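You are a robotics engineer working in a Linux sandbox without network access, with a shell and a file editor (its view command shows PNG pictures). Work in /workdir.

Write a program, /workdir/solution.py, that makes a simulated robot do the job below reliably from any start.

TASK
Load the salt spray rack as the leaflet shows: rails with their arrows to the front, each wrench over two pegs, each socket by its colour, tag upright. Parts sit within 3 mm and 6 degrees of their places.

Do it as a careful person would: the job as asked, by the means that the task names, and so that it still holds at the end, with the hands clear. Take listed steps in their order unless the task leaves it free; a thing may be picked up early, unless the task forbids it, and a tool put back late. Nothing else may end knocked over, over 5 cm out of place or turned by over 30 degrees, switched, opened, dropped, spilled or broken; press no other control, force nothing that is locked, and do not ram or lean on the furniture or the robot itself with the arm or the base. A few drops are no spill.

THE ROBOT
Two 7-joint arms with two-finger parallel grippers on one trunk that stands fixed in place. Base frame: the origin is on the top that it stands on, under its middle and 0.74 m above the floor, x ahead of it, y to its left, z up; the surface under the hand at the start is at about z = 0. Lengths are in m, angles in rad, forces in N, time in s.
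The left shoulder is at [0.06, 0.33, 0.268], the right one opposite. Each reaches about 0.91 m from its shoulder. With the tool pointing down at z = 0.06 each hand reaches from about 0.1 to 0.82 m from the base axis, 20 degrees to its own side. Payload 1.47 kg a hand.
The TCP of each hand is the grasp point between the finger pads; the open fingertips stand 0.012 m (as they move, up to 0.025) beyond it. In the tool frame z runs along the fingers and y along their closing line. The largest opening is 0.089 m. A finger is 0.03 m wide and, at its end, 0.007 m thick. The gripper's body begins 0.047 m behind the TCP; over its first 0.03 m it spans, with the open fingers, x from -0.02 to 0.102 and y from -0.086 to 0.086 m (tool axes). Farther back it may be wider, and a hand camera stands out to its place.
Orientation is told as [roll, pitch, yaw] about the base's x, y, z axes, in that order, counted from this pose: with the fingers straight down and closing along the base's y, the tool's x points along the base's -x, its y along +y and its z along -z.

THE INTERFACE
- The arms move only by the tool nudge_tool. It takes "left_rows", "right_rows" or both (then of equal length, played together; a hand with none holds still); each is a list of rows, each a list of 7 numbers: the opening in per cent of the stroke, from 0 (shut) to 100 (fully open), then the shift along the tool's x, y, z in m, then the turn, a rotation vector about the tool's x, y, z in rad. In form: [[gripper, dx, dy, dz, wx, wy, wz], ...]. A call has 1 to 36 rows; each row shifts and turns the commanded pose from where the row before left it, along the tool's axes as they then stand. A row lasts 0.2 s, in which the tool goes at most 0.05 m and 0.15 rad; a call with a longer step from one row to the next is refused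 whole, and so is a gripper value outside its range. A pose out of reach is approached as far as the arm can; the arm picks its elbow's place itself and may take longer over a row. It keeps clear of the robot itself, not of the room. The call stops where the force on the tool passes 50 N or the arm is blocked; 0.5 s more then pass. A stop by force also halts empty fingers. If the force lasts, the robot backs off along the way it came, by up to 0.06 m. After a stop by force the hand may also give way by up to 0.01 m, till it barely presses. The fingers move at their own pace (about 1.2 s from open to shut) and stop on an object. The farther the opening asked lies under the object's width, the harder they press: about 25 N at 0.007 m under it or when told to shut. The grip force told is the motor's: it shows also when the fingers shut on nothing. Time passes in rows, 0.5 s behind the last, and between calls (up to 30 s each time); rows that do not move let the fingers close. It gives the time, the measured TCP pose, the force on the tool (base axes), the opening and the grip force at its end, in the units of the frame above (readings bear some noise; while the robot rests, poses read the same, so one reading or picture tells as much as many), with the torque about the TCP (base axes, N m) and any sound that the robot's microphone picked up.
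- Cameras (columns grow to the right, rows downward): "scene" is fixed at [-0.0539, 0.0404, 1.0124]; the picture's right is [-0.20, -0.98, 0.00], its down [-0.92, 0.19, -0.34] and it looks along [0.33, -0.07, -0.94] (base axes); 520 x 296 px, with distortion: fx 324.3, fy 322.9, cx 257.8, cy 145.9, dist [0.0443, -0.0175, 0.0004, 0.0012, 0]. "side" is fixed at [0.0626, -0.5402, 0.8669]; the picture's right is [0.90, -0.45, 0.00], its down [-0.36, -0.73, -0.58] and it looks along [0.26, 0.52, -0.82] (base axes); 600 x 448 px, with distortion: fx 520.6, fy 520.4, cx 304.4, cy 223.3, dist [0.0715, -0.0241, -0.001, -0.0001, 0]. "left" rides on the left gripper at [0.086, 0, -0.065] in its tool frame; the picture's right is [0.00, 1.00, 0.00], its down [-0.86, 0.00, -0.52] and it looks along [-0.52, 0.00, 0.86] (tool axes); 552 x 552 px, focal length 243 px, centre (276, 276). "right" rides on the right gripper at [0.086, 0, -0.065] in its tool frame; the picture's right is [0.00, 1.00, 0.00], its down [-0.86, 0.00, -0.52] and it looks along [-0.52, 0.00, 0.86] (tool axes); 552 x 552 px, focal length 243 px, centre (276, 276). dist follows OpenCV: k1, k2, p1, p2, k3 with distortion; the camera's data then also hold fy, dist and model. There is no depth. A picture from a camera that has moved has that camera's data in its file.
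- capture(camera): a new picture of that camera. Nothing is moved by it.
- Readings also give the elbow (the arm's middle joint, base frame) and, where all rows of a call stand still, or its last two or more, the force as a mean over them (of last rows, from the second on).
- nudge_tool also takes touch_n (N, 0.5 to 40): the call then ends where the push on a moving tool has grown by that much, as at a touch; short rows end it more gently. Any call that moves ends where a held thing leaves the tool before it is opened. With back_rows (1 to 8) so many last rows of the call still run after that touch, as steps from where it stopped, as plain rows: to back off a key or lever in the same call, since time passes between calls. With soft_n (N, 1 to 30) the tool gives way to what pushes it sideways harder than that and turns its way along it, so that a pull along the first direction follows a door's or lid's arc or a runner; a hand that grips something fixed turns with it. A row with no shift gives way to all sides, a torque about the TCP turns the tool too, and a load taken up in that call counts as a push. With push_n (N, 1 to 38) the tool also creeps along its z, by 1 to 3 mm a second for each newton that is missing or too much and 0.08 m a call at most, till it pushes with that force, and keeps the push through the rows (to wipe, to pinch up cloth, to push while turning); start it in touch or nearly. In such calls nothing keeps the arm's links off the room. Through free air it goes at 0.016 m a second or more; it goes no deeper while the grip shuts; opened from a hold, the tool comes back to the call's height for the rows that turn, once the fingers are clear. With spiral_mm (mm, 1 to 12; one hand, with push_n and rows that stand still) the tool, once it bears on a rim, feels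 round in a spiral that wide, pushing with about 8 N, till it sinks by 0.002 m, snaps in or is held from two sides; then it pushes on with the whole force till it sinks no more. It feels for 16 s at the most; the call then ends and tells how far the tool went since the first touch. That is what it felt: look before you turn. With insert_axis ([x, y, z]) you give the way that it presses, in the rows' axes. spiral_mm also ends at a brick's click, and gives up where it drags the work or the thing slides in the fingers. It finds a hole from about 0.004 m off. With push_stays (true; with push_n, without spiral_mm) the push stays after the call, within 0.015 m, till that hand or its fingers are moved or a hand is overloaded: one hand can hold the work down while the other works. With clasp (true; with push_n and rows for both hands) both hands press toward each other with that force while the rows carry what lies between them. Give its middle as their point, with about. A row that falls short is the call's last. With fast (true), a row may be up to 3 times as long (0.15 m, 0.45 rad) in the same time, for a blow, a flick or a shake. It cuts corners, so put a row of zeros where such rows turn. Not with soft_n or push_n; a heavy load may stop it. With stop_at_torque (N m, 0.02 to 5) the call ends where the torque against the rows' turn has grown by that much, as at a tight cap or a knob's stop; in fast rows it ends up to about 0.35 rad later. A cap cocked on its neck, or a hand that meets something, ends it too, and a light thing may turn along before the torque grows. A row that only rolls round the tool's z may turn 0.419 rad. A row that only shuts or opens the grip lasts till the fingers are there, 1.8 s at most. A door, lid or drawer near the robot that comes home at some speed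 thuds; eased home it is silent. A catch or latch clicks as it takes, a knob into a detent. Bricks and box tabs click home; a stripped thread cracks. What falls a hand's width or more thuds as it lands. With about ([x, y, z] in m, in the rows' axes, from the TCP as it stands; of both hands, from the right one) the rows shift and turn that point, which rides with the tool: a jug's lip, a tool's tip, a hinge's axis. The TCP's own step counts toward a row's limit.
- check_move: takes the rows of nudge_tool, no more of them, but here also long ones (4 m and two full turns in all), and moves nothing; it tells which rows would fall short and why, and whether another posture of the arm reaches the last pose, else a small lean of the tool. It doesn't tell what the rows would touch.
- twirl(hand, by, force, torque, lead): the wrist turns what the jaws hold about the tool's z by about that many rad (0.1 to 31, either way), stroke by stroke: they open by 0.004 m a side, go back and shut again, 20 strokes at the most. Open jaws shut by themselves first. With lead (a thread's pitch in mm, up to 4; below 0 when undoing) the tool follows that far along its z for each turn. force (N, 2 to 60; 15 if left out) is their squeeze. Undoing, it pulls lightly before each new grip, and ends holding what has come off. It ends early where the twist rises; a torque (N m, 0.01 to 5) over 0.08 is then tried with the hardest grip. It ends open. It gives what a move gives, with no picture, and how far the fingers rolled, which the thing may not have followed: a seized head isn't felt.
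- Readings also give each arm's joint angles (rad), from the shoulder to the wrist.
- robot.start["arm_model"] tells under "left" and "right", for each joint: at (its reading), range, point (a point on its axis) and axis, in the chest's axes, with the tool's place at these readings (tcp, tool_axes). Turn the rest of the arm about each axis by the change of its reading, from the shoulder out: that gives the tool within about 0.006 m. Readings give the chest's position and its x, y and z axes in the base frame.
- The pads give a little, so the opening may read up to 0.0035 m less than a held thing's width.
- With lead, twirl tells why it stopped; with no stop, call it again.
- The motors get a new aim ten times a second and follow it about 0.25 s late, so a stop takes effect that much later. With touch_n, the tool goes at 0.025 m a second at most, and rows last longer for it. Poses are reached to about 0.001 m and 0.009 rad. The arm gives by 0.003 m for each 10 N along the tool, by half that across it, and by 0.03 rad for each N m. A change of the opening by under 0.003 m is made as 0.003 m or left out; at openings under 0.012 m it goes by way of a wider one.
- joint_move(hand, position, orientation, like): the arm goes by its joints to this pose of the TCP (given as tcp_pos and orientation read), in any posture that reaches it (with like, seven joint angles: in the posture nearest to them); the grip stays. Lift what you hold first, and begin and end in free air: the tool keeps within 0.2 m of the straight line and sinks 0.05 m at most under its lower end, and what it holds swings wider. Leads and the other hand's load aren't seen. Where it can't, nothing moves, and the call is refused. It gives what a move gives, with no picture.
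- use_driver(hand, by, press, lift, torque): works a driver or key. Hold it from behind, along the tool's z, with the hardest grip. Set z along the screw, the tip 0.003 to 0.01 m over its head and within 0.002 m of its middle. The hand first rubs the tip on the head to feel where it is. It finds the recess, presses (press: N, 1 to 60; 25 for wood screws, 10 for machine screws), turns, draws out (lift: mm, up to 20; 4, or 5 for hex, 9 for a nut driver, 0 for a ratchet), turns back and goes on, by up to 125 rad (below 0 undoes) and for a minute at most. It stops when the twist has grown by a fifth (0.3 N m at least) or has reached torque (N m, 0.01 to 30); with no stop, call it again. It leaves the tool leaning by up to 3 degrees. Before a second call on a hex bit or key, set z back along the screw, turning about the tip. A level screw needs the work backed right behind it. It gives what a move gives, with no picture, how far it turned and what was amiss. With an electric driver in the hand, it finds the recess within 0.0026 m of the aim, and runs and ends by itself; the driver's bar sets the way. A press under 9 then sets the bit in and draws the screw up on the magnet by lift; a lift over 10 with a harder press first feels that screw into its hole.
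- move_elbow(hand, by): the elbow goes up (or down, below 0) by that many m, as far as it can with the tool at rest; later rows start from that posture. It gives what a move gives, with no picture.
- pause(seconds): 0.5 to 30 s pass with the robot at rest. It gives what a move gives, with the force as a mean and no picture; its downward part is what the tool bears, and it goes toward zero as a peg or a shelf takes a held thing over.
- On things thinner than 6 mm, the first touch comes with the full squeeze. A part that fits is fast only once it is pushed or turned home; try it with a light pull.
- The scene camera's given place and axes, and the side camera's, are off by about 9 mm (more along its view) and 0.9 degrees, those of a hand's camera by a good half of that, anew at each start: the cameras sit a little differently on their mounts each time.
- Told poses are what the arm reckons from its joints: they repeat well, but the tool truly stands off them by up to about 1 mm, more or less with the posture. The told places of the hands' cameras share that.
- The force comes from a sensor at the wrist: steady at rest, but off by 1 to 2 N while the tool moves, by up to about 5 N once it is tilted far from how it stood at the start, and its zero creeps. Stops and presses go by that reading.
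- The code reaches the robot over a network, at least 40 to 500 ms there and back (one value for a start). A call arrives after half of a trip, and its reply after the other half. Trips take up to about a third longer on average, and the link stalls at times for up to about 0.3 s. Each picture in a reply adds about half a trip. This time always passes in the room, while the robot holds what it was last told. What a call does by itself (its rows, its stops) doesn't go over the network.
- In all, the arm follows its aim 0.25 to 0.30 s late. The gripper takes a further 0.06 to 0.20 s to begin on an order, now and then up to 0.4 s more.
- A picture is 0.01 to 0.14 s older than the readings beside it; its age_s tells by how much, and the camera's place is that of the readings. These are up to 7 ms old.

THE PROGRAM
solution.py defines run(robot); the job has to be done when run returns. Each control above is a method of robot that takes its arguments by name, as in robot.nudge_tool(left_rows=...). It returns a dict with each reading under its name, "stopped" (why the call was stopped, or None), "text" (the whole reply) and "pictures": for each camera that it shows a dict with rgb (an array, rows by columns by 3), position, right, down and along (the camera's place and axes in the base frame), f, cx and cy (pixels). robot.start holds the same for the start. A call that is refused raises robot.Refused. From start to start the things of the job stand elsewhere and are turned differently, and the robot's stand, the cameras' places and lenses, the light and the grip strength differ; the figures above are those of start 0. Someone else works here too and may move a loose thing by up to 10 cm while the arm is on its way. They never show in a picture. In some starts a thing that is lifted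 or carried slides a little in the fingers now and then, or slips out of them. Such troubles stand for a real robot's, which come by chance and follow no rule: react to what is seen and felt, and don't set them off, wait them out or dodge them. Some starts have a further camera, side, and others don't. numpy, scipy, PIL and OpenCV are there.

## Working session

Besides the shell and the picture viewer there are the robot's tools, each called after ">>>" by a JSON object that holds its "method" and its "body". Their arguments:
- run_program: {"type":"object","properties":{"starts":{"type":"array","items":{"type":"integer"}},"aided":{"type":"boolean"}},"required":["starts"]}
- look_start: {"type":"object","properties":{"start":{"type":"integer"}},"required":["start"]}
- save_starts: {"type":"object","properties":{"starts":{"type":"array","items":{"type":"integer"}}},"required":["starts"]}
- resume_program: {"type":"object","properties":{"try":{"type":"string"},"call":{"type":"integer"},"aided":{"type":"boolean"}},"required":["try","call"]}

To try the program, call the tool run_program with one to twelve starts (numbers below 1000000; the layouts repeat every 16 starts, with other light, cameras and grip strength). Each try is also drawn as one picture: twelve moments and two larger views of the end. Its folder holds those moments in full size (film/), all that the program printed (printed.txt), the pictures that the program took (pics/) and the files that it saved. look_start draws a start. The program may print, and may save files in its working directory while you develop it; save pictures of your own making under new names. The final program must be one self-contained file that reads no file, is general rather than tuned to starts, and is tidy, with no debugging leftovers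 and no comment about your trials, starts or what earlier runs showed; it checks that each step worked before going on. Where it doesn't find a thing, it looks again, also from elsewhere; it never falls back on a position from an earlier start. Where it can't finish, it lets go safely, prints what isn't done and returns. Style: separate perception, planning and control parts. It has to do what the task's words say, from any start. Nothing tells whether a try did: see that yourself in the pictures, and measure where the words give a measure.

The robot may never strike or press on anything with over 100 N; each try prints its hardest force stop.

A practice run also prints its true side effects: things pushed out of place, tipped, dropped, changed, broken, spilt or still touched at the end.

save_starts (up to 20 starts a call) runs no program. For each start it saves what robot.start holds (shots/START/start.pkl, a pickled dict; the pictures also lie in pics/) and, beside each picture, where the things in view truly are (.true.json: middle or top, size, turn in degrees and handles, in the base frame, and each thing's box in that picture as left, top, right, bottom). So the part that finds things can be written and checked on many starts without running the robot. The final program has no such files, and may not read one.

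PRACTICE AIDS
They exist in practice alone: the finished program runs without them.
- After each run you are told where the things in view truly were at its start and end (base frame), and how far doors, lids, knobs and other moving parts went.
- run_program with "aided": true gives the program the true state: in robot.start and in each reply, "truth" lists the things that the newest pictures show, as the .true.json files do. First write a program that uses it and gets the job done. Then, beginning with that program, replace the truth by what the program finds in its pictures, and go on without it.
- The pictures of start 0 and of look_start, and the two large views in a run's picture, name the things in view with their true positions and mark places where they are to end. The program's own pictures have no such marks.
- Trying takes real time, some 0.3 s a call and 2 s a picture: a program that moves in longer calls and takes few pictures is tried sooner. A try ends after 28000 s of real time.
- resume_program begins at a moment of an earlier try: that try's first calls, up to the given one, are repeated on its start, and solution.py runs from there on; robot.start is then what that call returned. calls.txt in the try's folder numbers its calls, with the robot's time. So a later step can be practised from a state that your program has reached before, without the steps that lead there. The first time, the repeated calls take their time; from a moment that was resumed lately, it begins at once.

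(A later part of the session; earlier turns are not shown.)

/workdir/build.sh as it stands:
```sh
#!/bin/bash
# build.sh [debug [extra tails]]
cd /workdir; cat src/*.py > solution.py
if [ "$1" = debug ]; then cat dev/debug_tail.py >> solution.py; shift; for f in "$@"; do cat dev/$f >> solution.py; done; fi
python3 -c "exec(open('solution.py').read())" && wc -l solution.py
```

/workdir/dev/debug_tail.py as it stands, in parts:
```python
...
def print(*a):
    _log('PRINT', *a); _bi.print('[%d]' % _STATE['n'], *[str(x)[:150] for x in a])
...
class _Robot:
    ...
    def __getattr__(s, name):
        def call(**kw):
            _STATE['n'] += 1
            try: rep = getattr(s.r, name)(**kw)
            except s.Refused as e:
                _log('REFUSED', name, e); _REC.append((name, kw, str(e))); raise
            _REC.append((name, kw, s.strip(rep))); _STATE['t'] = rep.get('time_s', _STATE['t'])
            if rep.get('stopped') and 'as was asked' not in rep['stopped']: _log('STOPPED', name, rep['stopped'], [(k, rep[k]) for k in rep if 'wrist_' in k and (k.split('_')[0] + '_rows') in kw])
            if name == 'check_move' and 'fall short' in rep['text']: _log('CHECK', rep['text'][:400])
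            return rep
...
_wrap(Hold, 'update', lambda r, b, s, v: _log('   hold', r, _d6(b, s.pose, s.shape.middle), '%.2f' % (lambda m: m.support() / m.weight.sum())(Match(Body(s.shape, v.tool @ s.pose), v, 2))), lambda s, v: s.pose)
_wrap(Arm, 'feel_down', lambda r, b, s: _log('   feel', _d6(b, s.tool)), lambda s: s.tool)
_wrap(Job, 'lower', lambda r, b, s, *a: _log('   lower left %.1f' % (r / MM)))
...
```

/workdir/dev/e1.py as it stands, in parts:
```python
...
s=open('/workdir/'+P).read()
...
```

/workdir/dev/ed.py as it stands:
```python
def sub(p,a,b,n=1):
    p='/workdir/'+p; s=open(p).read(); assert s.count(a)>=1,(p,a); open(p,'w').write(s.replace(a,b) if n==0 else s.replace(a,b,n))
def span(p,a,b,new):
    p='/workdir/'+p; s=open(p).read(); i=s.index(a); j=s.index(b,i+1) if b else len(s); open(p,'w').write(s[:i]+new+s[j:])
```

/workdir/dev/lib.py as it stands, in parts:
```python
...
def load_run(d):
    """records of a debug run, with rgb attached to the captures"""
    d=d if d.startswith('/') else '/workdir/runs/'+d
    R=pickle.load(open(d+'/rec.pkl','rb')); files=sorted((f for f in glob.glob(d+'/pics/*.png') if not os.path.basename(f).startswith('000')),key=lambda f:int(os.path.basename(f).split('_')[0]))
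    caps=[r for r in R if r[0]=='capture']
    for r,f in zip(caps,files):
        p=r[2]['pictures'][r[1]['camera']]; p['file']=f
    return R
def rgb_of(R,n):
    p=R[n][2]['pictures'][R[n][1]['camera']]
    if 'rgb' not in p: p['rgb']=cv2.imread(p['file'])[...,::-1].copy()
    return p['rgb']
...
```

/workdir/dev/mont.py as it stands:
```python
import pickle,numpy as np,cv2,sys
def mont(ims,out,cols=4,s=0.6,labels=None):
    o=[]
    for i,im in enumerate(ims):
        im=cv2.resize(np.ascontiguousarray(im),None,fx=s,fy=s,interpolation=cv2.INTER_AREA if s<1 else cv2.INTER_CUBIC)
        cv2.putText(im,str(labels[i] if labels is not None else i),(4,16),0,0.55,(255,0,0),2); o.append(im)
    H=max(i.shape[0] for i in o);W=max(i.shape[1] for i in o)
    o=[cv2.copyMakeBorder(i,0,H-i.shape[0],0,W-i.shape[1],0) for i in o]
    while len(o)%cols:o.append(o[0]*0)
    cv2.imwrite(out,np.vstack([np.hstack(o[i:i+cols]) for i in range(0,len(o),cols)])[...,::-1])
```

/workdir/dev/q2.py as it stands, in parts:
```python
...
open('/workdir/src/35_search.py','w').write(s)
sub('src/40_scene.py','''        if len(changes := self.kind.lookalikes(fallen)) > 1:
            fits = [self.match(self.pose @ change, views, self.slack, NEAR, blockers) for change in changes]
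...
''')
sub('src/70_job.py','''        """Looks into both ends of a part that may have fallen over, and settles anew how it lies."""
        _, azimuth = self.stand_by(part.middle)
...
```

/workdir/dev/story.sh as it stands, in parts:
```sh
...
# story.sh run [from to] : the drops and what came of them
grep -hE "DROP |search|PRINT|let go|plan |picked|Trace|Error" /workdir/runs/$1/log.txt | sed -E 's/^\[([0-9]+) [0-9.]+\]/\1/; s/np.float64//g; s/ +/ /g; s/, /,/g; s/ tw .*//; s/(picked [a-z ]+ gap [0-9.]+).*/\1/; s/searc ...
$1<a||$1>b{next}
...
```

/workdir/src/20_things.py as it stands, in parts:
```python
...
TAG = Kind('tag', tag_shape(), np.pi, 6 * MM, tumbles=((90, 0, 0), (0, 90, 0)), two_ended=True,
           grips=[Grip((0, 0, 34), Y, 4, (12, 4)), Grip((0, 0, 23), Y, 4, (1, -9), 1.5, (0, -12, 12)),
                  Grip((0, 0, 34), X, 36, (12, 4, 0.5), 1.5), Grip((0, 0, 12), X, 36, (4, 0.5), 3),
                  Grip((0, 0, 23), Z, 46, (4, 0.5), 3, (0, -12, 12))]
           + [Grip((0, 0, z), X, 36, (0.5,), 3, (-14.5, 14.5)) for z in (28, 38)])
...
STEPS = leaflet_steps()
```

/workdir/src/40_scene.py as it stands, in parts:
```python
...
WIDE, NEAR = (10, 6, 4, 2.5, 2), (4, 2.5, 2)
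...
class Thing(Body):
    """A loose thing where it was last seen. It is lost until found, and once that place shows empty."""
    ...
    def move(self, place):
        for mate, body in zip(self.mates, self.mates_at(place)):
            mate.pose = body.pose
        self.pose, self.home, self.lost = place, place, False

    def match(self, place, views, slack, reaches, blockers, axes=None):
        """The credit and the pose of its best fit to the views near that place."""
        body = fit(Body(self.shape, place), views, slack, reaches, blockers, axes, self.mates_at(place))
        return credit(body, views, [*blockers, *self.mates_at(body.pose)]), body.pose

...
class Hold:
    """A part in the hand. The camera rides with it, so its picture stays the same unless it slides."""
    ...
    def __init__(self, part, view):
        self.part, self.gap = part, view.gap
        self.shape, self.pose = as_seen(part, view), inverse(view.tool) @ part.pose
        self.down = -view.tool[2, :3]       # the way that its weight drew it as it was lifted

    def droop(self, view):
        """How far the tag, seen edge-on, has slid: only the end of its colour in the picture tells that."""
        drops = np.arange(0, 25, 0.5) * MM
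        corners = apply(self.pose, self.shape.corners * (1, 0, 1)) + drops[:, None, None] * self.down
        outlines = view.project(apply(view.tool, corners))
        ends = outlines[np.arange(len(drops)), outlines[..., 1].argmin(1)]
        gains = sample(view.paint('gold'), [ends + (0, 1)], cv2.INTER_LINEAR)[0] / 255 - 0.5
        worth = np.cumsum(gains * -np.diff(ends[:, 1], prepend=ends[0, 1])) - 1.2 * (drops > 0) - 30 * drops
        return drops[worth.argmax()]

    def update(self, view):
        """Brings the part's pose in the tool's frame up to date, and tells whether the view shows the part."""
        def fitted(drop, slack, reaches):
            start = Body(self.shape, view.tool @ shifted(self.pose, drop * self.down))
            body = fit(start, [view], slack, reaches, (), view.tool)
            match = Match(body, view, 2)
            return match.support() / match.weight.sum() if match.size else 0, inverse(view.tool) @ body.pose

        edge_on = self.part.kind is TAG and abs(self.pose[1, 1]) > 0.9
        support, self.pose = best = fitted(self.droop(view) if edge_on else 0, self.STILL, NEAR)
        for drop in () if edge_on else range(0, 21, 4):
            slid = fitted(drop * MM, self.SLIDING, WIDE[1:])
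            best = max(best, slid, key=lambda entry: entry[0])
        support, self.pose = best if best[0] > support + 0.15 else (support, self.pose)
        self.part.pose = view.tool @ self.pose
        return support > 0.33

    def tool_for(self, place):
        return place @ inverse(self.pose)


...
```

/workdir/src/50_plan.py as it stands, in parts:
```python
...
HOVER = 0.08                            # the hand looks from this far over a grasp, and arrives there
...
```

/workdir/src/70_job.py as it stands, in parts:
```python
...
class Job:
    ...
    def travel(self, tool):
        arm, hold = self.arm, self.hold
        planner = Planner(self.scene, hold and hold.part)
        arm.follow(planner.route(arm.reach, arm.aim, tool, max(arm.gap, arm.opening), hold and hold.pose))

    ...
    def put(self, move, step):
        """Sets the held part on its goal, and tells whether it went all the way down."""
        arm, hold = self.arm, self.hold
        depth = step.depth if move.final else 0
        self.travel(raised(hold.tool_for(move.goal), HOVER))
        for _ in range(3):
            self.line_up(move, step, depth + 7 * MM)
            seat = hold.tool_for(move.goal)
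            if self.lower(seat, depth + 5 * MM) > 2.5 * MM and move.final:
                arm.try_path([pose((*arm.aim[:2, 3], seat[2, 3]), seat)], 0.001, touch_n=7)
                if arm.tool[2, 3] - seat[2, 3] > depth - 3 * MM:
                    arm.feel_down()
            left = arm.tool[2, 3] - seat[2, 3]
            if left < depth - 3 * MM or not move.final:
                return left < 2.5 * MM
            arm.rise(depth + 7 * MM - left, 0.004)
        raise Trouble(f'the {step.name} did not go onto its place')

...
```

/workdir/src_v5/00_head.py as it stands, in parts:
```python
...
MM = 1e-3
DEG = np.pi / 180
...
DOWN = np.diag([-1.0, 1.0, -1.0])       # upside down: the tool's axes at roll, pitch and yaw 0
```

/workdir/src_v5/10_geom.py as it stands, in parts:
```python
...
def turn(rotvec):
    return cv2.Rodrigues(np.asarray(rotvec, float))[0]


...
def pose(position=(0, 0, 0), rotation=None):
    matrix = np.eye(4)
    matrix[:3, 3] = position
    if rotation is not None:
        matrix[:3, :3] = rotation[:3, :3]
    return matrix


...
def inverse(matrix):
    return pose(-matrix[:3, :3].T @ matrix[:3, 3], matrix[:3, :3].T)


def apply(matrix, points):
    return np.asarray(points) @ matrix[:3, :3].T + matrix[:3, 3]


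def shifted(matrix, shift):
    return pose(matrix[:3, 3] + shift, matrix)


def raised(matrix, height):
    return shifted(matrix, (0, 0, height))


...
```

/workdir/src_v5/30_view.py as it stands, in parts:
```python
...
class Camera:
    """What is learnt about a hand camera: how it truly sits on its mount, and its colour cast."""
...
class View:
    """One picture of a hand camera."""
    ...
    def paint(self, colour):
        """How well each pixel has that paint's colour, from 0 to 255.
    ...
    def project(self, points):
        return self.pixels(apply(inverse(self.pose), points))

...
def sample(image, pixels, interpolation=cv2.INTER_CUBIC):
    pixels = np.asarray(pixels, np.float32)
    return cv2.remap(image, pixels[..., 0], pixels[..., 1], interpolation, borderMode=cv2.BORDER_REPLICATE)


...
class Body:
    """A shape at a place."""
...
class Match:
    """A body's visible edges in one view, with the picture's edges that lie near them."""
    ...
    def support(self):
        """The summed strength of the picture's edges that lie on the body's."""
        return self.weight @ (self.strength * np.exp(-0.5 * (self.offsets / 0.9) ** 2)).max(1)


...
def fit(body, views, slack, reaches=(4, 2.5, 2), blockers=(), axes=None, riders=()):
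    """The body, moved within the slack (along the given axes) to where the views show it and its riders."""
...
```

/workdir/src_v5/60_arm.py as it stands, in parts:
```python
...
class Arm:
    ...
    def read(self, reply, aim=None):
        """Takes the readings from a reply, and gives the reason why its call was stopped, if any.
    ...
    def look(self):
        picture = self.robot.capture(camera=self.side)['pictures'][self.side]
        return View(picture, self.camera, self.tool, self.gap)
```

```bash
cd /workdir/dev; cat > e.py <<'E'
from ed import *
span('src/40_scene.py','''        support, self.pose = best = fitted(''','''        self.part.pose = view.tool @ self.pose
        return support''','''        still = fitted(self.droop(view) if edge_on else 0, self.STILL, NEAR)
        slid = max((fitted(drop * MM, self.SLIDING, WIDE[1:]) for drop in range(0, 21, 4)), key=lambda entry: entry[0])
        support, self.pose = slid if slid[0] > still[0] + 0.15 and not edge_on else still
''')
E
python3 e.py; cat > h.py <<'E'
"""h.py runs... : re-run Hold on the stored pictures; prints the updates that move the part"""
from lib import *
import re
def nums(s): return np.array([float(x) for x in re.findall(r'-?\d+\.?\d*(?:e-?\d+)?',s)])
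def p6(v): return pose(v[:3]*MM,turn(v[3:]*DEG))
KINDS={s.kind.name:s.kind for s in STEPS}
def holds(run):
    R=load_run(run); L=open('/workdir/runs/%s/log.txt'%run).read().splitlines()
    b=nums([l for l in L if '] begin' in l][0].split('begin')[1]); cams={'left':Camera(p6(b[:6])),'right':Camera(p6(b[6:12]))}
    def view(n):
        side=R[n][1]['camera']; rgb_of(R,n); rep=next(R[k][2] for k in range(n,-1,-1) if isinstance(R[k][2],dict) and side+'_tcp_pos' in R[k][2])
        tool=pose(rep[side+'_tcp_pos'],Rotation.from_euler('xyz',rep[side+'_orientation']).as_matrix()@DOWN)
        v=View(R[n][2]['pictures'][side],cams[side],tool,rep[side+'_finger_gap']); del R[n][2]['pictures'][side]['rgb']; return v
    for n in range(36):
        if R[n][0]=='capture': view(n)
    H=None
    for l in L:
        m=re.match(r'\[(\d+) [\d.]+\] picked (.*) gap [\d.]+ (.*)',l)
        if m:
            H=None
            if ONLY and m[2] not in ONLY: continue
            v=view(int(m[1])); part=Thing(KINDS[m[2]]); part.pose=v.tool@p6(nums(m[3])); H=Hold(part,v)
        m=re.match(r'\[(\d+) [\d.]+\]    hold (\w+) (.*)',l)
        if m and H: yield int(m[1]),H,view(int(m[1])),m[2],nums(m[3])
ONLY=os.environ.get('ONLY','').split(',') if os.environ.get('ONLY') else None
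if __name__=='__main__':
  c=0
  for run in sys.argv[1:]:
    run=os.path.basename(run)
    for n,H,v,ok,old in holds(run):
        a=H.pose; r=H.update(v); d=(apply(H.pose,H.shape.middle)-apply(a,H.shape.middle))/MM; c+=1
        if np.hypot(d[0],d[2])>0.6 or not r or ok!='True' or np.hypot(old[0],old[2])>0.6: print(run[4:],n,H.part.kind.name,r,d.round(1),'| was',ok,old[:3].round(1),old[-1],flush=True)
  print(c,'updates')
E
export OMP_NUM_THREADS=1; (ONLY=tag python3 h.py ../runs/02[01]_* ../runs/01[579]_* > o1.txt 2>&1 &) ; python3 h.py ../runs/021_* ../runs/020_start83; cat o1.txt
```

```text
start85 289 tag True [-0.1 -0.2 24. ] | was True [-0.  -0.6 -0. ] 0.73
start86 48 rail True [ 0.7  0.  -0. ] | was True [ 0.7  0.  -0. ] 0.84
start86 88 blue wrench True [ 0.9 -1.3 -0.2] | was True [ 0.9 -1.3 -0.2] 0.62
start86 108 gold wrench True [ 0.6 -1.1 -0.3] | was True [ 0.  -1.1  0. ] 0.5
start86 171 silver socket True [-1.2 -0.   0.2] | was True [-1.2 -0.   0.2] 0.78
start86 257 blue socket True [ 0.1  0.2 -0.7] | was True [ 0.1  0.2 -0.7] 0.7
start86 278 tag True [-0.  -0.   3.5] | was True [0. 0. 0.] 0.78
start86 298 tube True [ 0.5 -1.   0.6] | was True [ 0.5 -1.   0.6] 0.82
start86 300 tube True [-0.2  0.5 -0.7] | was True [-0.2  0.5 -0.7] 0.74
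start87 48 rail True [ 0.9  0.6 -0.2] | was True [ 0.8  0.6 -0.2] 0.84
start87 89 blue wrench True [ 0.8  0.6 -0.2] | was True [ 0.8  0.6 -0.2] 0.83
start87 110 gold wrench True [-1.2 -0.4 -0.4] | was True [-1.3 -0.4 -0.3] 0.71
start87 174 black wrench True [-2.4 -0.4  1.4] | was True [-2.4 -0.4  1.3] 0.74
start87 194 silver wrench True [-1.5 -0.   0.1] | was True [-1.5 -0.   0.1] 0.62
start88 281 tag True [ 0.1 -0.5 22.5] | was True [-0.  -0.2  0. ] 0.75
start88 283 tag False [ 0.  -0.9 -0. ] | was True [0.  0.2 0. ] 0.78
start88 288 tag False [-0. -1.  0.] | was True [ 0.  -1.6  0. ] 0.53
start88 290 tag False [0.  0.5 0. ] | was True [-0.   0.2 -0. ] 0.67
start88 295 tag False [-0.  -0.1 -0. ] | was True [ 0.  -0.1 -0. ] 0.63
start88 297 tag False [ 0.  -0.6  0. ] | was True [-0.  -0.6 -0. ] 0.5
start89 48 rail True [-0.6  0.1 -0.2] | was True [-0.6  0.  -0.2] 0.83
start89 89 blue wrench True [0.7 1.2 0.2] | was True [0.6 1.2 0.3] 0.65
start89 233 blue socket True [-0.7 -0.3  0. ] | was True [-0.7 -0.3  0. ] 0.81
start90 89 blue wrench True [ 1.3 -0.3 -0.5] | was True [ 1.5 -0.3 -0.7] 0.55
start90 109 gold wrench True [ 1.4 -0.8 -0.7] | was True [ 1.4 -0.7 -0.8] 0.62
start90 129 black wrench True [ 0.8 -1.1  0.2] | was True [ 0.8 -1.1  0.2] 0.75
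start90 149 silver wrench True [ 0.7 -0.7  0.2] | was True [ 0.7 -0.7  0.2] 0.65
start90 169 silver socket True [-0.8 -0.1  1.1] | was True [-0.8 -0.1  1.1] 0.84
start83 128 black wrench True [ 1.3 -0.7  3.1] | was True [ 1.3 -0.7  3.1] 0.68
start83 149 silver wrench True [ 0.7 -1.3  2. ] | was True [ 0.7 -1.3  2. ] 0.59
start83 214 gold socket True [ 0.8 -0.1  0.3] | was True [ 0.8 -0.1  0.2] 0.72
start83 281 tag True [ 1.5 -1.1  2.6] | was True [-0.  -1.1 -0. ] 0.61
start83 387 tag True [-1.1  0.1  5.4] | was True [0.  0.2 0. ] 0.73
start83 409 tube True [ 0.8 -0.2 -0.2] | was True [ 0.8 -0.2 -0.2] 0.85
195 updates
start80 260 tag True [-0.   0.1  3.5] | was True [ 0. -0.  0.] 0.79
start83 281 tag True [ 1.5 -1.1  2.6] | was True [-0.  -1.1 -0. ] 0.61
start83 387 tag True [-1.1  0.1  5.4] | was True [0.  0.2 0. ] 0.73
start85 289 tag True [-0.1 -0.2 24. ] | was True [-0.  -0.6 -0. ] 0.73
start86 278 tag True [-0.  -0.   3.5] | was True [0. 0. 0.] 0.78
start88 281 tag True [ 0.1 -0.5 22.5] | was True [-0.  -0.2  0. ] 0.75
start88 283 tag False [ 0.  -0.9 -0. ] | was True [0.  0.2 0. ] 0.78
start88 288 tag False [-0. -1.  0.] | was True [ 0.  -1.6  0. ] 0.53
start88 290 tag False [0.  0.5 0. ] | was True [-0.   0.2 -0. ] 0.67
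start88 295 tag False [-0.  -0.1 -0. ] | was True [ 0.  -0.1 -0. ] 0.63
start88 297 tag False [ 0.  -0.6  0. ] | was True [-0.  -0.6 -0. ] 0.5
Traceback (most recent call last):
  File "/workdir/dev/h.py", line 30, in <module>
    for n,H,v,ok,old in holds(run):
                        ~~~~~^^^^^
  File "/workdir/dev/h.py", line 8, in holds
    R=load_run(run); L=open('/workdir/runs/%s/log.txt'%run).read().splitlines()
  File "/workdir/dev/lib.py", line 44, in load_run
    R=pickle.load(open(d+'/rec.pkl','rb')); files=sorted((f for f in glob.glob(d+'/pics/*.png') if not os.path.basename(f).startswith('000')),key=lambda f:int(os.path.basename(f).split('_')[0]))
                  ~~~~^^^^^^^^^^^^^^^^^^^
FileNotFoundError: [Errno 2] No such file or directory: '/workdir/runs/015_start36/rec.pkl'
```

```bash
cd /workdir/dev; cat > e.py <<'E'
from ed import *
span('src/40_scene.py','''        self.down = -view.tool[2, :3]''','''    def tool_for(''','''        self.down = -view.tool[2, :3]       # the way that its weight drew it as it was lifted
        self.edge_on = part.kind is TAG and abs(self.pose[1, 1]) > 0.9

    def measure_droop(self, view):
        """Finds how far the tag has slid. Seen edge-on, only the end of its colour in the picture tells that."""
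        drops = np.arange(0, 25, 0.5) * MM
        corners = apply(self.pose, self.shape.corners * (1, 0, 1)) + drops[:, None, None] * self.down
        outlines = view.project(apply(view.tool, corners))
        ends = outlines[np.arange(len(drops)), outlines[..., 1].argmin(1)]
        gains = sample(view.paint('gold'), [ends - (0, 0.5)], cv2.INTER_LINEAR)[0] / 255 - 0.5
        worth = np.cumsum(gains * -np.diff(ends[:, 1], prepend=ends[0, 1])) - 0.8 * (drops > 0) - 30 * drops
        self.pose = shifted(self.pose, drops[worth.argmax()] * self.down)

    def update(self, view):
        """Brings the part's pose in the tool's frame up to date, and tells whether the view shows the part."""
        def fitted(drop, slack, reaches):
            start = Body(self.shape, view.tool @ shifted(self.pose, drop * self.down))
            body = fit(start, [view], slack, reaches, (), view.tool)
            match = Match(body, view, 2)
            return match.support() / match.weight.sum() if match.size else 0, inverse(view.tool) @ body.pose

        still = fitted(0, self.STILL, NEAR)
        slid = max((fitted(drop * MM, self.SLIDING, WIDE[1:]) for drop in range(0, 21, 4)), key=lambda entry: entry[0])
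        support, self.pose = slid if slid[0] > still[0] + 0.15 and not self.edge_on else still
        self.part.pose = view.tool @ self.pose
        return support > 0.33

''')
sub('src/70_job.py','''        self.travel(raised(hold.tool_for(move.goal), HOVER))
        for _ in range(3):''','''        self.travel(raised(hold.tool_for(move.goal), HOVER))
        if hold.edge_on:
            hold.measure_droop(arm.look())
        for _ in range(3):''')
sub('dev/h.py','''a=H.pose; r=H.update(v);''','''a=H.pose
        if H.edge_on and not hasattr(H,'once'): H.once=1; H.measure_droop(v)
        r=H.update(v);''')
sub('dev/h.py','''    run=os.path.basename(run)
''','''    run=os.path.basename(run)
    if not os.path.exists('/workdir/runs/%s/rec.pkl'%run): continue
''')
E
python3 e.py; export OMP_NUM_THREADS=1; ONLY=tag python3 h.py ../runs/02[01]_* ../runs/01[3579]_* 2>&1 | tail -20
```

```text
start83 281 tag True [ 1.  -1.1  1.7] | was True [-0.  -1.1 -0. ] 0.61
start85 289 tag True [-0.1 -0.3 22. ] | was True [-0.  -0.6 -0. ] 0.73
start88 281 tag True [ 0.1 -0.4 20.5] | was True [-0.  -0.2  0. ] 0.75
start88 283 tag False [ 0.   0.5 -0. ] | was True [0.  0.2 0. ] 0.78
start88 288 tag False [ 0.  -1.9 -0. ] | was True [ 0.  -1.6  0. ] 0.53
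start88 290 tag False [-0.  0. -0.] | was True [-0.   0.2 -0. ] 0.67
start88 295 tag False [-0. -0. -0.] | was True [ 0.  -0.1 -0. ] 0.63
start88 297 tag False [ 0.  -0.9  0. ] | was True [-0.  -0.6 -0. ] 0.5
start75 195 tag True [-2.1  0.1  1.5] | was True [-1.8  0.2  1.1] 0.77
63 updates
```

```bash
cd /workdir; sed -i "s|^_wrap(Arm, 'feel_down'|_wrap(Hold, 'measure_droop', lambda r, b, s, v: _log('   droop', _d6(b, s.pose)), lambda s, v: s.pose)\n&|" dev/debug_tail.py; sed -i "s|^            if name == 'check_move'|            if 'leant' in rep.get('text', ''): print('LEANT', [l for l in rep['text'].splitlines() if 'leant' in l])\n&|" dev/debug_tail.py; ./build.sh debug
```

```text
2079 solution.py
```

>>> {"method": "run_program", "body": {"starts": [91,92,93,94,95,96]}}

```text
start 91: the program ran to its end; ended at 660 s after 310 calls; force stops 0; side effects: none; picture: runs/022_start91/film.png
truly, at the start (base frame, m): rack base middle [0.415, 0.003, 0.017], turned -88.0 degrees; peg rail middle [0.445, 0.2, 0.018], turned -92.0 degrees; peg rail middle [0.475, 0.261, 0.018], turned -89.0 degrees; silver ring wrench middle [0.447, -0.275, 0.017], turned 18.0 degrees; silver test socket middle [0.201, 0.232, 0.019], turned -92.0 degrees; black ring wrench middle [0.423, -0.199, 0.017], turned 18.0 degrees; black test socket middle [0.335, 0.195, 0.019], turned -88.0 degrees; gold ring wrench middle [0.459, -0.313, 0.017], turned 18.0 degrees; gold test socket middle [0.284, 0.251, 0.019], turned 78.0 degrees; blue ring wrench middle [0.435, -0.237, 0.017], turned 18.0 degrees; blue test socket middle [0.338, 0.242, 0.019], turned -78.0 degrees; collector tube middle [0.514, 0.331, 0.038], turned 94.0 degrees; fog funnel middle [0.142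, 0.06, 0.023], turned -158.0 degrees; batch tag middle [0.436, 0.348, 0.029], turned -103.0 degrees; leaflet middle [0.67, -0.021, 0.133], turned -89.0 degrees; funnel holder middle [0.36, 0.315, 0.012], turned -90.0 degrees
truly, at the end (base frame, m): rack base middle [0.415, 0.003, 0.017], turned -88.0 degrees; peg rail middle [0.377, 0.076, 0.032], turned -104.0 degrees; peg rail middle [0.383, -0.074, 0.032], turned -72.0 degrees; silver ring wrench middle [0.328, -0.001, 0.041], turned -88.0 degrees; silver test socket middle [0.496, 0.117, 0.033], turned -92.0 degrees; black ring wrench middle [0.363, 0.001, 0.04], turned -88.0 degrees; black test socket middle [0.498, 0.07, 0.033], turned -87.0 degrees; gold ring wrench middle [0.398, 0.002, 0.04], turned -88.0 degrees; gold test socket middle [0.5, 0.022, 0.033], turned 93.0 degrees; blue ring wrench middle [0.433, 0.003, 0.04], turned -88.0 degrees; blue test socket middle [0.502, -0.027, 0.033], turned -87.0 degrees; collector tube middle [0.498, -0.092, 0.052], turned 96.0 degrees; fog funnel middle [0.498, -0.092, 0.096], turned -126.0 degrees; batch tag middle [0.431, 0.116, 0.037], turned -87.0 degrees; stem thermometer middle [0.337, -0.45, 0.069], turned -90.0 degrees; air pipe middle [0.395, -0.45, 0.077], turned -90.0 degrees
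[310] The rack is loaded.

start 92: the program ran to its end; ended at 1078 s after 451 calls; force stops 0; side effects: none; picture: runs/022_start92/film.png
truly, at the start (base frame, m): rack base middle [0.328, 0.0, 0.017], turned -89.0 degrees; peg rail middle [0.416, 0.201, 0.018], turned -91.0 degrees; peg rail middle [0.4, 0.24, 0.018], turned -90.0 degrees; silver ring wrench middle [0.298, -0.285, 0.017], turned -6.0 degrees; silver test socket middle [0.176, 0.199, 0.019], turned 168.0 degrees; black ring wrench middle [0.306, -0.205, 0.017], turned -6.0 degrees; black test socket middle [0.288, 0.188, 0.019], turned -16.0 degrees; gold ring wrench middle [0.294, -0.324, 0.017], turned -6.0 degrees; gold test socket middle [0.237, 0.208, 0.019], turned -101.0 degrees; blue ring wrench middle [0.302, -0.245, 0.017], turned -6.0 degrees; blue test socket middle [0.287, 0.242, 0.019], turned -89.0 degrees; collector tube middle [0.162, 0.267, 0.038], turned -178.0 degrees; fog funnel middle [0.565, 0.291, 0.023], turned -4.0 degrees; batch tag middle [0.4, 0.334, 0.029], turned -92.0 degrees; immersion heater middle [0.403, -0.45, 0.08], turned -90.0 degrees; tag holder middle [0.4, 0.334, 0.009], turned -92.0 degrees
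truly, at the end (base frame, m): rack base middle [0.328, 0.0, 0.017], turned -89.0 degrees; peg rail middle [0.292, 0.074, 0.032], turned -105.0 degrees; peg rail middle [0.294, -0.075, 0.032], turned -73.0 degrees; silver ring wrench middle [0.241, -0.002, 0.041], turned -89.0 degrees; silver test socket middle [0.412, 0.113, 0.033], turned 147.0 degrees; black ring wrench middle [0.276, -0.001, 0.04], turned -89.0 degrees; black test socket middle [0.413, 0.064, 0.033], turned -38.0 degrees; gold ring wrench middle [0.31, 0.0, 0.04], turned -89.0 degrees; gold test socket middle [0.413, 0.016, 0.033], turned -82.0 degrees; blue ring wrench middle [0.346, 0.0, 0.04], turned -89.0 degrees; blue test socket middle [0.414, -0.032, 0.033], turned -81.0 degrees; collector tube middle [0.409, -0.097, 0.052], turned -161.0 degrees; fog funnel middle [0.409, -0.098, 0.096], turned -18.0 degrees; batch tag middle [0.347, 0.114, 0.037], turned -89.0 degrees; stem thermometer middle [0.287, -0.45, 0.069], turned -90.0 degrees; air pipe middle [0.345, -0.45, 0.077], turned -90.0 degrees
[248] Trying again: the fingers did not close on the tag.
[275] Trying again: the tag is not as it was in the hand.
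[303] Trying again: the fingers did not close on the tag.
[324] Trying again: the fingers did not close on the tag.
[345] Trying again: the fingers did not close on the tag.
[366] Trying again: the fingers did not close on the tag.
[451] The rack is loaded.

start 93: the program ran to its end; ended at 662 s after 310 calls; force stops 0; side effects: none; picture: runs/022_start93/film.png
truly, at the start (base frame, m): rack base middle [0.363, -0.152, 0.017], turned 91.0 degrees; peg rail middle [0.401, 0.022, 0.018], turned -91.0 degrees; peg rail middle [0.417, 0.094, 0.018], turned -79.0 degrees; silver ring wrench middle [0.253, -0.433, 0.017], turned 8.0 degrees; silver test socket middle [0.198, 0.094, 0.019], turned -72.0 degrees; black ring wrench middle [0.241, -0.354, 0.017], turned 8.0 degrees; black test socket middle [0.281, 0.042, 0.019], turned -52.0 degrees; gold ring wrench middle [0.259, -0.473, 0.017], turned 8.0 degrees; gold test socket middle [0.198, -0.064, 0.019], turned -62.0 degrees; blue ring wrench middle [0.247, -0.394, 0.017], turned 8.0 degrees; blue test socket middle [0.215, 0.035, 0.019], turned -84.0 degrees; collector tube middle [0.035, 0.195, 0.038], turned -128.0 degrees; fog funnel middle [0.27, 0.237, 0.023], turned -139.0 degrees; batch tag middle [0.426, 0.209, 0.029], turned -71.0 degrees; leaflet middle [0.607, -0.135, 0.133], turned -88.0 degrees; stem thermometer middle [0.287, -0.6, 0.069], turned -90.0 degrees
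truly, at the end (base frame, m): rack base middle [0.363, -0.152, 0.017], turned 91.0 degrees; peg rail middle [0.4, -0.226, 0.032], turned 75.0 degrees; peg rail middle [0.397, -0.076, 0.032], turned 107.0 degrees; silver ring wrench middle [0.45, -0.15, 0.041], turned 91.0 degrees; silver test socket middle [0.28, -0.265, 0.033], turned -83.0 degrees; black ring wrench middle [0.416, -0.152, 0.04], turned 91.0 degrees; black test socket middle [0.28, -0.217, 0.033], turned -29.0 degrees; gold ring wrench middle [0.381, -0.152, 0.04], turned 91.0 degrees; gold test socket middle [0.278, -0.169, 0.033], turned -29.0 degrees; blue ring wrench middle [0.346, -0.153, 0.04], turned 91.0 degrees; blue test socket middle [0.278, -0.121, 0.033], turned -90.0 degrees; collector tube middle [0.283, -0.056, 0.052], turned -128.0 degrees; fog funnel middle [0.283, -0.055, 0.096], turned -139.0 degrees; batch tag middle [0.345, -0.266, 0.037], turned -89.0 degrees; stem thermometer middle [0.287, -0.6, 0.069], turned -90.0 degrees; air pipe middle [0.345, -0.6, 0.077], turned -90.0 degrees
[310] The rack is loaded.

start 94: the program ran to its end; ended at 770 s after 329 calls; force stops 0; side effects: none; picture: runs/022_start94/film.png
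truly, at the start (base frame, m): rack base middle [0.301, -0.006, 0.017], turned -92.0 degrees; peg rail middle [0.438, 0.199, 0.018], turned -90.0 degrees; peg rail middle [0.4, 0.24, 0.018], turned -90.0 degrees; silver ring wrench middle [0.283, -0.288, 0.017], turned -6.0 degrees; silver test socket middle [0.12, 0.158, 0.019], turned -163.0 degrees; black ring wrench middle [0.292, -0.209, 0.017], turned -6.0 degrees; black test socket middle [0.274, 0.171, 0.019], turned -134.0 degrees; gold ring wrench middle [0.279, -0.328, 0.017], turned -6.0 degrees; gold test socket middle [0.224, 0.18, 0.019], turned -102.0 degrees; blue ring wrench middle [0.288, -0.249, 0.017], turned -6.0 degrees; blue test socket middle [0.229, 0.249, 0.019], turned -60.0 degrees; collector tube middle [0.581, 0.258, 0.038], turned 48.0 degrees; fog funnel middle [0.281, 0.433, 0.023], turned 88.0 degrees; batch tag middle [0.39, 0.325, 0.029], turned -92.0 degrees; leaflet middle [0.543, -0.058, 0.133], turned -91.0 degrees; tag holder middle [0.39, 0.325, 0.009], turned -92.0 degrees
truly, at the end (base frame, m): rack base middle [0.301, -0.006, 0.017], turned -92.0 degrees; peg rail middle [0.263, -0.08, 0.032], turned -76.0 degrees; peg rail middle [0.268, 0.07, 0.032], turned -108.0 degrees; silver ring wrench middle [0.213, -0.003, 0.041], turned -92.0 degrees; silver test socket middle [0.39, 0.104, 0.033], turned -152.0 degrees; black ring wrench middle [0.248, -0.004, 0.04], turned -92.0 degrees; black test socket middle [0.389, 0.054, 0.033], turned -152.0 degrees; gold ring wrench middle [0.283, -0.005, 0.04], turned -92.0 degrees; gold test socket middle [0.387, 0.007, 0.033], turned -85.0 degrees; blue ring wrench middle [0.319, -0.006, 0.04], turned -92.0 degrees; blue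 test socket middle [0.385, -0.042, 0.033], turned -84.0 degrees; collector tube middle [0.376, -0.107, 0.052], turned 51.0 degrees; fog funnel middle [0.376, -0.106, 0.096], turned 87.0 degrees; batch tag middle [0.325, 0.106, 0.037], turned -92.0 degrees; stem thermometer middle [0.287, -0.45, 0.069], turned -90.0 degrees; air pipe middle [0.345, -0.45, 0.077], turned -90.0 degrees
[225] Trying again: the blue socket is no longer where it was.
[329] The rack is loaded.

start 95: the program ran to its end; ended at 885 s after 364 calls; force stops 0; side effects: none; picture: runs/022_start95/film.png
truly, at the start (base frame, m): rack base middle [0.36, 0.037, 0.017], turned 90.0 degrees; peg rail middle [0.401, 0.212, 0.018], turned -91.0 degrees; peg rail middle [0.402, 0.296, 0.018], turned -76.0 degrees; silver ring wrench middle [0.33, -0.228, 0.017], turned 6.0 degrees; silver test socket middle [0.224, 0.277, 0.019], turned -79.0 degrees; black ring wrench middle [0.321, -0.149, 0.017], turned 6.0 degrees; black test socket middle [0.284, 0.217, 0.019], turned -71.0 degrees; gold ring wrench middle [0.334, -0.268, 0.017], turned 6.0 degrees; gold test socket middle [0.226, 0.22, 0.019], turned -141.0 degrees; blue ring wrench middle [0.325, -0.188, 0.017], turned 6.0 degrees; blue test socket middle [0.291, 0.271, 0.019], turned -97.0 degrees; collector tube middle [0.441, 0.46, 0.038], turned 67.0 degrees; fog funnel middle [0.089, 0.095, 0.023], turned 162.0 degrees; batch tag middle [0.41, 0.382, 0.029], turned -101.0 degrees; leaflet middle [0.596, 0.053, 0.133], turned -91.0 degrees; immersion heater middle [0.403, -0.4, 0.08], turned -90.0 degrees
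truly, at the end (base frame, m): rack base middle [0.358, 0.038, 0.017], turned 90.0 degrees; peg rail middle [0.394, -0.038, 0.032], turned 74.0 degrees; peg rail middle [0.395, 0.113, 0.032], turned 106.0 degrees; silver ring wrench middle [0.447, 0.037, 0.041], turned 90.0 degrees; silver test socket middle [0.274, -0.074, 0.033], turned -97.0 degrees; black ring wrench middle [0.412, 0.037, 0.04], turned 89.0 degrees; black test socket middle [0.274, -0.026, 0.033], turned -84.0 degrees; gold ring wrench middle [0.376, 0.038, 0.04], turned 90.0 degrees; gold test socket middle [0.272, 0.023, 0.033], turned -148.0 degrees; blue ring wrench middle [0.342, 0.037, 0.04], turned 89.0 degrees; blue test socket middle [0.273, 0.071, 0.033], turned -84.0 degrees; collector tube middle [0.282, 0.136, 0.052], turned 111.0 degrees; fog funnel middle [0.282, 0.135, 0.096], turned 163.0 degrees; batch tag middle [0.338, -0.075, 0.037], turned -90.0 degrees; stem thermometer middle [0.287, -0.4, 0.069], turned -90.0 degrees; air pipe middle [0.345, -0.4, 0.077], turned -90.0 degrees
[237] Trying again: the gold socket is no longer where it was.
[364] The rack is loaded.

start 96: the program ran to its end; ended at 638 s after 325 calls; force stops 0; side effects: none; picture: runs/022_start96/film.png
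truly, at the start (base frame, m): rack base middle [0.229, -0.024, 0.017], turned -179.0 degrees; peg rail middle [0.336, 0.132, 0.018], turned -92.0 degrees; peg rail middle [0.341, 0.196, 0.018], turned -104.0 degrees; silver ring wrench middle [0.339, -0.339, 0.017], turned -2.0 degrees; silver test socket middle [0.055, 0.114, 0.019], turned -63.0 degrees; black ring wrench middle [0.342, -0.259, 0.017], turned -2.0 degrees; black test socket middle [0.227, 0.13, 0.019], turned -79.0 degrees; gold ring wrench middle [0.337, -0.379, 0.017], turned -2.0 degrees; gold test socket middle [0.148, 0.152, 0.019], turned -110.0 degrees; blue ring wrench middle [0.341, -0.299, 0.017], turned -2.0 degrees; blue test socket middle [0.197, 0.223, 0.019], turned -86.0 degrees; collector tube middle [-0.008, 0.149, 0.038], turned 13.0 degrees; fog funnel middle [0.176, 0.334, 0.023], turned -152.0 degrees; batch tag middle [0.4, 0.287, 0.029], turned -77.0 degrees; leaflet middle [0.557, -0.006, 0.133], turned -88.0 degrees; immersion heater middle [0.353, -0.5, 0.08], turned -90.0 degrees
truly, at the end (base frame, m): rack base middle [0.229, -0.024, 0.017], turned -179.0 degrees; peg rail middle [0.154, 0.011, 0.032], turned -164.0 degrees; peg rail middle [0.304, 0.012, 0.032], turned 164.0 degrees; silver ring wrench middle [0.229, 0.064, 0.041], turned -180.0 degrees; silver test socket middle [0.342, -0.108, 0.033], turned -53.0 degrees; black ring wrench middle [0.228, 0.029, 0.04], turned -180.0 degrees; black test socket middle [0.295, -0.109, 0.033], turned -52.0 degrees; gold ring wrench middle [0.23, -0.005, 0.04], turned -180.0 degrees; gold test socket middle [0.247, -0.109, 0.033], turned -119.0 degrees; blue ring wrench middle [0.229, -0.041, 0.04], turned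 180.0 degrees; blue test socket middle [0.199, -0.11, 0.033], turned -70.0 degrees; collector tube middle [0.133, -0.103, 0.052], turned 72.0 degrees; fog funnel middle [0.132, -0.103, 0.096], turned -152.0 degrees; batch tag middle [0.341, -0.042, 0.037], turned 0.0 degrees; stem thermometer middle [0.237, -0.5, 0.069], turned -90.0 degrees; immersion heater middle [0.353, -0.5, 0.08], turned -90.0 degrees
[325] The rack is loaded.
```

```bash
cd /workdir; awk -F'[][ ]' '$2>=238 && $2<=412' runs/022_start92/log.txt | grep -v "match \(rack\|tube\|funnel\)" | cut -c1-150 | sed 's/np.float64//' | head -70; grep -nE "STOP|PRINT|feel|lower" runs/022_start95/log.txt | cut -c1-140 | head -50; cd dev;  cat > q.py <<'E'
from lib import *
ims=[];ls=[]
for run,a,b in (('022_start92',240,392),):
    R=load_run(run)
    for n in range(a,b):
        if R[n][0]=='capture' and R[n-1][2].get('left_finger_gap',1)<0.01: ims.append(rgb_of(R,n)[230:380,226:326]); ls.append('%s %d'%(run[-2:],n))
mont(ims,'/workdir/v/a.png',6,2.2,ls)
E
python3 q.py
```

```text
[238 461.0]    match blue socket 0.67 3 [ 0.03 -0.11  0.02  0.36  0.18  3.19]
[238 461.0] let go blue socket [  0.11   0.03   0.02   0.26   0.41 123.19]
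[238 461.0] plan tag 1 final w4 cost 0.45 gap 17 lean 0/0 tw -1.6/-0.9 [0.4, 0.336, 0.052]
[241 466.4]    match tag 0.66 3 [-0.31 -0.87 -0.18  0.31 -0.15  0.2 ]
[241 466.4] plan tag 1 final w4 cost 0.29 gap 17 lean 0/0 tw -1.6/-0.9 [0.4, 0.335, 0.052]
[243 469.8]    match tag 0.66 3 [-0.14  1.64 -0.3   0.6   0.24  0.39]
[245 474.0]    path left  err [ 0.78  0.31 -0.3   0.13 -0.07 -0.04] gap 16.8
[247 475.3]    match tag 0.15 2 [ 1.18  0.28  0.03 -0.01 -0.02 -0.31]
[248 476.5] PRINT Trying again: the fingers did not close on the tag.
[255 490.9] search [('tag', ([402, 339, 32], [-0.04, -1.0, 0.02], 'R', (0.58)))]
[259 510.0] search [('tag', ([401, 339, 34], [-0.04, -1.0, 0.01], 'R', (0.52)))]
[259 510.0] plan tag 1 final w4 cost 5.23 gap 17 lean 44/45 tw 2.0/1.7 [0.4, 0.314, 0.049]
[261 545.2] straighten left [-1.304, -0.806, 0.862, 2.033, 0.588, 1.688, 1.407] [0.024, -0.398, 0.017, 2.082, 0.007, 1.457, 1.99]
[264 549.2]    match tag 0.75 3 [-0.77  0.08  0.05 -0.09  1.06  0.2 ]
[264 549.2] plan tag 1 final w4 cost 5.00 gap 17 lean 44/45 tw 2.0/1.7 [0.4, 0.314, 0.049]
[266 552.8]    match tag 0.68 3 [ 0.22  0.15  0.03 -0.34 -0.98  0.02]
[268 557.0]    path left  err [0.4  0.18 1.16 0.17 0.01 0.31] gap 16.8
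[270 558.4]    match tag 0.42 2 [ 0.22 -0.87 -0.02 -0.    0.05  0.88]
[270 558.4] picked tag gap 3.9 [  22.9     0.49   44.65   -1.66 -135.07   -0.06]
[274 565.6]    droop [-16.98   0.42  17.65   0.     0.     0.  ]
[275 565.6]    hold False [ 0.   -0.32  0.    0.   -0.    0.06] 0.20
[275 565.6] PRINT Trying again: the tag is not as it was in the hand.
[279 581.2]    path left STOP err [-0.44  0.76 65.8  -0.14 -0.02  0.02] gap 3.9
[279 581.2]    lower left 61.8
[289 599.9] search [('tag', ([402, 333, 27], [-0.01, 0.0, 1.0], 'R', (0.75)))]
[293 616.6] search [('tag', ([401, 333, 29], [0.01, 0.01, 1.0], 'R', (0.72)))]
[293 616.6] plan tag 1 final w4 cost 3.40 gap 17 lean 1/0 tw 1.6/2.3 [0.401, 0.321, 0.053]
[296 627.8]    match tag 0.65 3 [ 0.28  0.39  0.05  0.02  0.12 -1.41]
[296 627.8] plan tag 1 final w4 cost 3.13 gap 17 lean 1/0 tw 1.5/2.3 [0.401, 0.322, 0.053]
[298 631.5]    match tag 0.63 3 [-0.23  0.11 -0.11 -0.01 -0.16  1.16]
[300 635.7]    path left  err [-0.35 -0.41 -0.2   0.03 -0.27  0.04] gap 16.8
[302 637.1]    match tag 0.00 2 [0. 0. 0. 0. 0. 0.]
[303 638.5] PRINT Trying again: the fingers did not close on the tag.
[310 653.1] search [('tag', ([401, 333, 27], [-0.03, -0.0, -1.0], 'R', (0.74)))]
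[314 678.9] search [('tag', ([401, 333, 29], [0.03, 0.0, 1.0], 'R', (0.67)))]
[314 678.9] plan tag 1 final w4 cost 3.93 gap 17 lean 15/15 tw -1.8/-1.0 [0.402, 0.328, 0.055]
[317 702.9]    match tag 0.59 3 [-0.57 -0.97  0.06  0.07  0.55 -0.24]
[317 702.9] plan tag 1 final w4 cost 3.48 gap 17 lean 15/15 tw -1.8/-1.0 [0.401, 0.327, 0.055]
[319 706.5]    match tag 0.59 3 [-0.    0.93 -0.1   0.07  0.3  -0.27]
[321 710.6]    path left  err [ 0.62 -0.1   0.19  0.07 -0.21  0.28] gap 16.4
[323 712.1]    match tag 0.05 2 [-0.17 -0.53 -0.   -0.    0.   -0.04]
[324 713.5] PRINT Trying again: the fingers did not close on the tag.
[331 727.9] search [('tag', ([400, 333, 28], [-0.04, 0.0, -1.0], 'R', (0.75)))]
[335 747.4] search [('tag', ([401, 333, 29], [0.03, 0.01, 1.0], 'R', (0.68)))]
[335 747.4] plan tag 1 final w4 cost 3.98 gap 17 lean 15/15 tw 1.3/2.1 [0.401, 0.328, 0.055]
[338 772.4]    match tag 0.69 3 [-0.06  0.29 -0.    0.03  0.39 -0.56]
[338 772.4] plan tag 1 final w4 cost 3.77 gap 17 lean 16/15 tw 1.3/2.1 [0.401, 0.328, 0.055]
[340 776.1]    match tag 0.64 3 [-0.2  -0.51 -0.23  0.01 -0.    0.1 ]
[342 780.3]    path left  err [ 0.68 -0.49  0.4  -0.28  0.06  0.  ] gap 17.2
[344 781.8]    match tag 0.00 2 [0. 0. 0. 0. 0. 0.]
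[345 783.1] PRINT Trying again: the fingers did not close on the tag.
[352 797.8] search [('tag', ([399, 333, 29], [0.05, -0.0, 1.0], 'R', (0.76)))]
[356 824.6] search [('tag', ([399, 333, 29], [0.04, 0.0, 1.0], 'R', (0.68)))]
[356 824.6] plan tag 1 final w4 cost 4.19 gap 17 lean 15/15 tw -1.4/-0.8 [0.4, 0.325, 0.061]
[359 851.4]    match tag 0.56 3 [-0.29 -1.5  -0.05 -0.01  0.05 -0.69]
[359 851.4] plan tag 1 final w4 cost 3.35 gap 17 lean 15/15 tw -1.4/-0.8 [0.4, 0.323, 0.061]
[361 855.0]    match tag 0.47 3 [-0.15 -1.44  0.09 -0.2  -0.05  0.18]
[361 855.0]    match tag 0.47 5 [-0.15 -1.44  0.09 -0.2  -0.07  0.2 ]
[363 859.3]    path left  err [ 0.15 -0.51  0.03  0.13  0.21  0.09] gap 17.2
[365 860.7]    match tag 0.23 2 [ 0.37 -0.78 -0.01 -0.   -0.01 -1.44]
[366 862.1] PRINT Trying again: the fingers did not close on the tag.
[373 876.6] search [('tag', ([399, 333, 28], [-0.0, -0.0, -1.0], 'R', (0.74)))]
[377 895.4] search [('tag', ([399, 333, 29], [-0.01, 0.01, 1.0], 'R', (0.72)))]
[377 895.4] plan tag 1 final w4 cost 4.46 gap 17 lean 30/30 tw -1.2/-0.7 [0.398, 0.317, 0.058]
[380 920.7]    match tag 0.53 3 [-0.46 -0.29 -0.36  0.18 -0.08 -0.46]
[380 920.7] plan tag 1 final w4 cost 4.17 gap 17 lean 30/30 tw -1.2/-0.7 [0.397, 0.316, 0.058]
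[382 924.5]    match tag 0.58 3 [ 0.59  2.03 -0.24 -0.1  -0.17  0.  ]
[384 928.7]    path left  err [ 1.14 -0.39  0.87 -0.16  0.09  0.01] gap 16.4
[386 930.1]    match tag 0.26 2 [ 0.47  1.81  0.03 -0.   -0.   -0.13]
[386 930.1] picked tag gap 3.9 [  10.4    -0.34   54.65    0.14 -149.56   -0.05]
20:[81 229.3]    path right STOP err [ 0.09  0.   10.04  0.12 -0.18 -0.23] gap 22.1
21:[81 229.3]    lower left 6.0
41:[103 280.6]    path left STOP err [ 0.02 -0.16 18.95  0.32 -0.1   0.15] gap 22.1
42:[103 280.6]    lower left 15.0
63:[126 332.2]    path left STOP err [ 0.09 -0.46  4.44 -0.31 -0.   -0.27] gap 8.7
64:[126 332.2]    lower left 0.4
81:[146 374.6]    path left STOP err [-0.31  0.58  3.5   0.09 -0.16  0.32] gap 9.9
82:[146 374.6]    lower left -0.5
99:[166 417.8]    path left STOP err [-0.68  0.15  6.61 -0.57 -0.19  0.26] gap 11.3
100:[166 417.8]    lower left 2.6
118:[187 461.7]    path left STOP err [ 0.68 -0.29  4.47  0.03 -0.01 -0.07] gap 12.0
119:[187 461.7]    lower left 0.5
138:[207 504.7]    path left STOP err [ 0.26 -0.06  4.37 -0.19 -0.14 -0.01] gap 23.7
139:[207 504.7]    lower left 0.4
158:[227 544.1]    path left STOP err [ 0.48  0.06 22.72 -0.06 -0.03  0.24] gap 23.7
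159:[227 544.1]    lower left 18.7
173:[237 565.4] PRINT Trying again: the gold socket is no longer where it was.
191:[264 635.2]    path left STOP err [ 0.52 -0.79 23.52  0.21  0.12 -0.04] gap 25.5
192:[264 635.2]    lower left 19.5
193:[265 637.5]    path left STOP err [ 0.5  -0.2  18.12  0.21  0.12 -0.04] gap 25.5
195:[266 656.0]    feel [ -4.1    3.7  -20.4   -1.04  -0.22  -1.99]
216:[290 718.8]    path left STOP err [-0.07 -0.53 23.46 -0.05 -0.14  0.12] gap 23.7
217:[290 718.8]    lower left 19.5
218:[291 720.5]    path left STOP err [ 0.    0.1  19.36 -0.05 -0.14  0.12] gap 23.7
219:[292 726.5] STOPPED nudge_tool stopped in row 3 (left hand): it sank and bears again, or is held from two sides; the commanded pose is n
220:[292 726.5]    path left STOP err [ -1.4    3.2  -19.9   -0.53  -0.1   -0.07] gap 23.7
221:[292 726.5]    feel [ -1.4    3.2  -19.9   -0.53  -0.1   -0.07]
237:[313 768.8]    path left STOP err [0.36 0.37 4.15 0.   0.14 0.25] gap 3.9
238:[313 768.8]    lower left 0.2
253:[333 812.8]    path left STOP err [-0.24  0.31  3.41  0.03  0.07  0.09] gap 29.7
254:[333 812.8]    lower left -0.6
269:[353 854.6]    path left STOP err [ 0.83 -0.98  2.71  0.05 -0.21  0.  ] gap 54.5
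270:[353 854.6]    lower left -1.3
287:[364 884.8] PRINT The rack is loaded.
```

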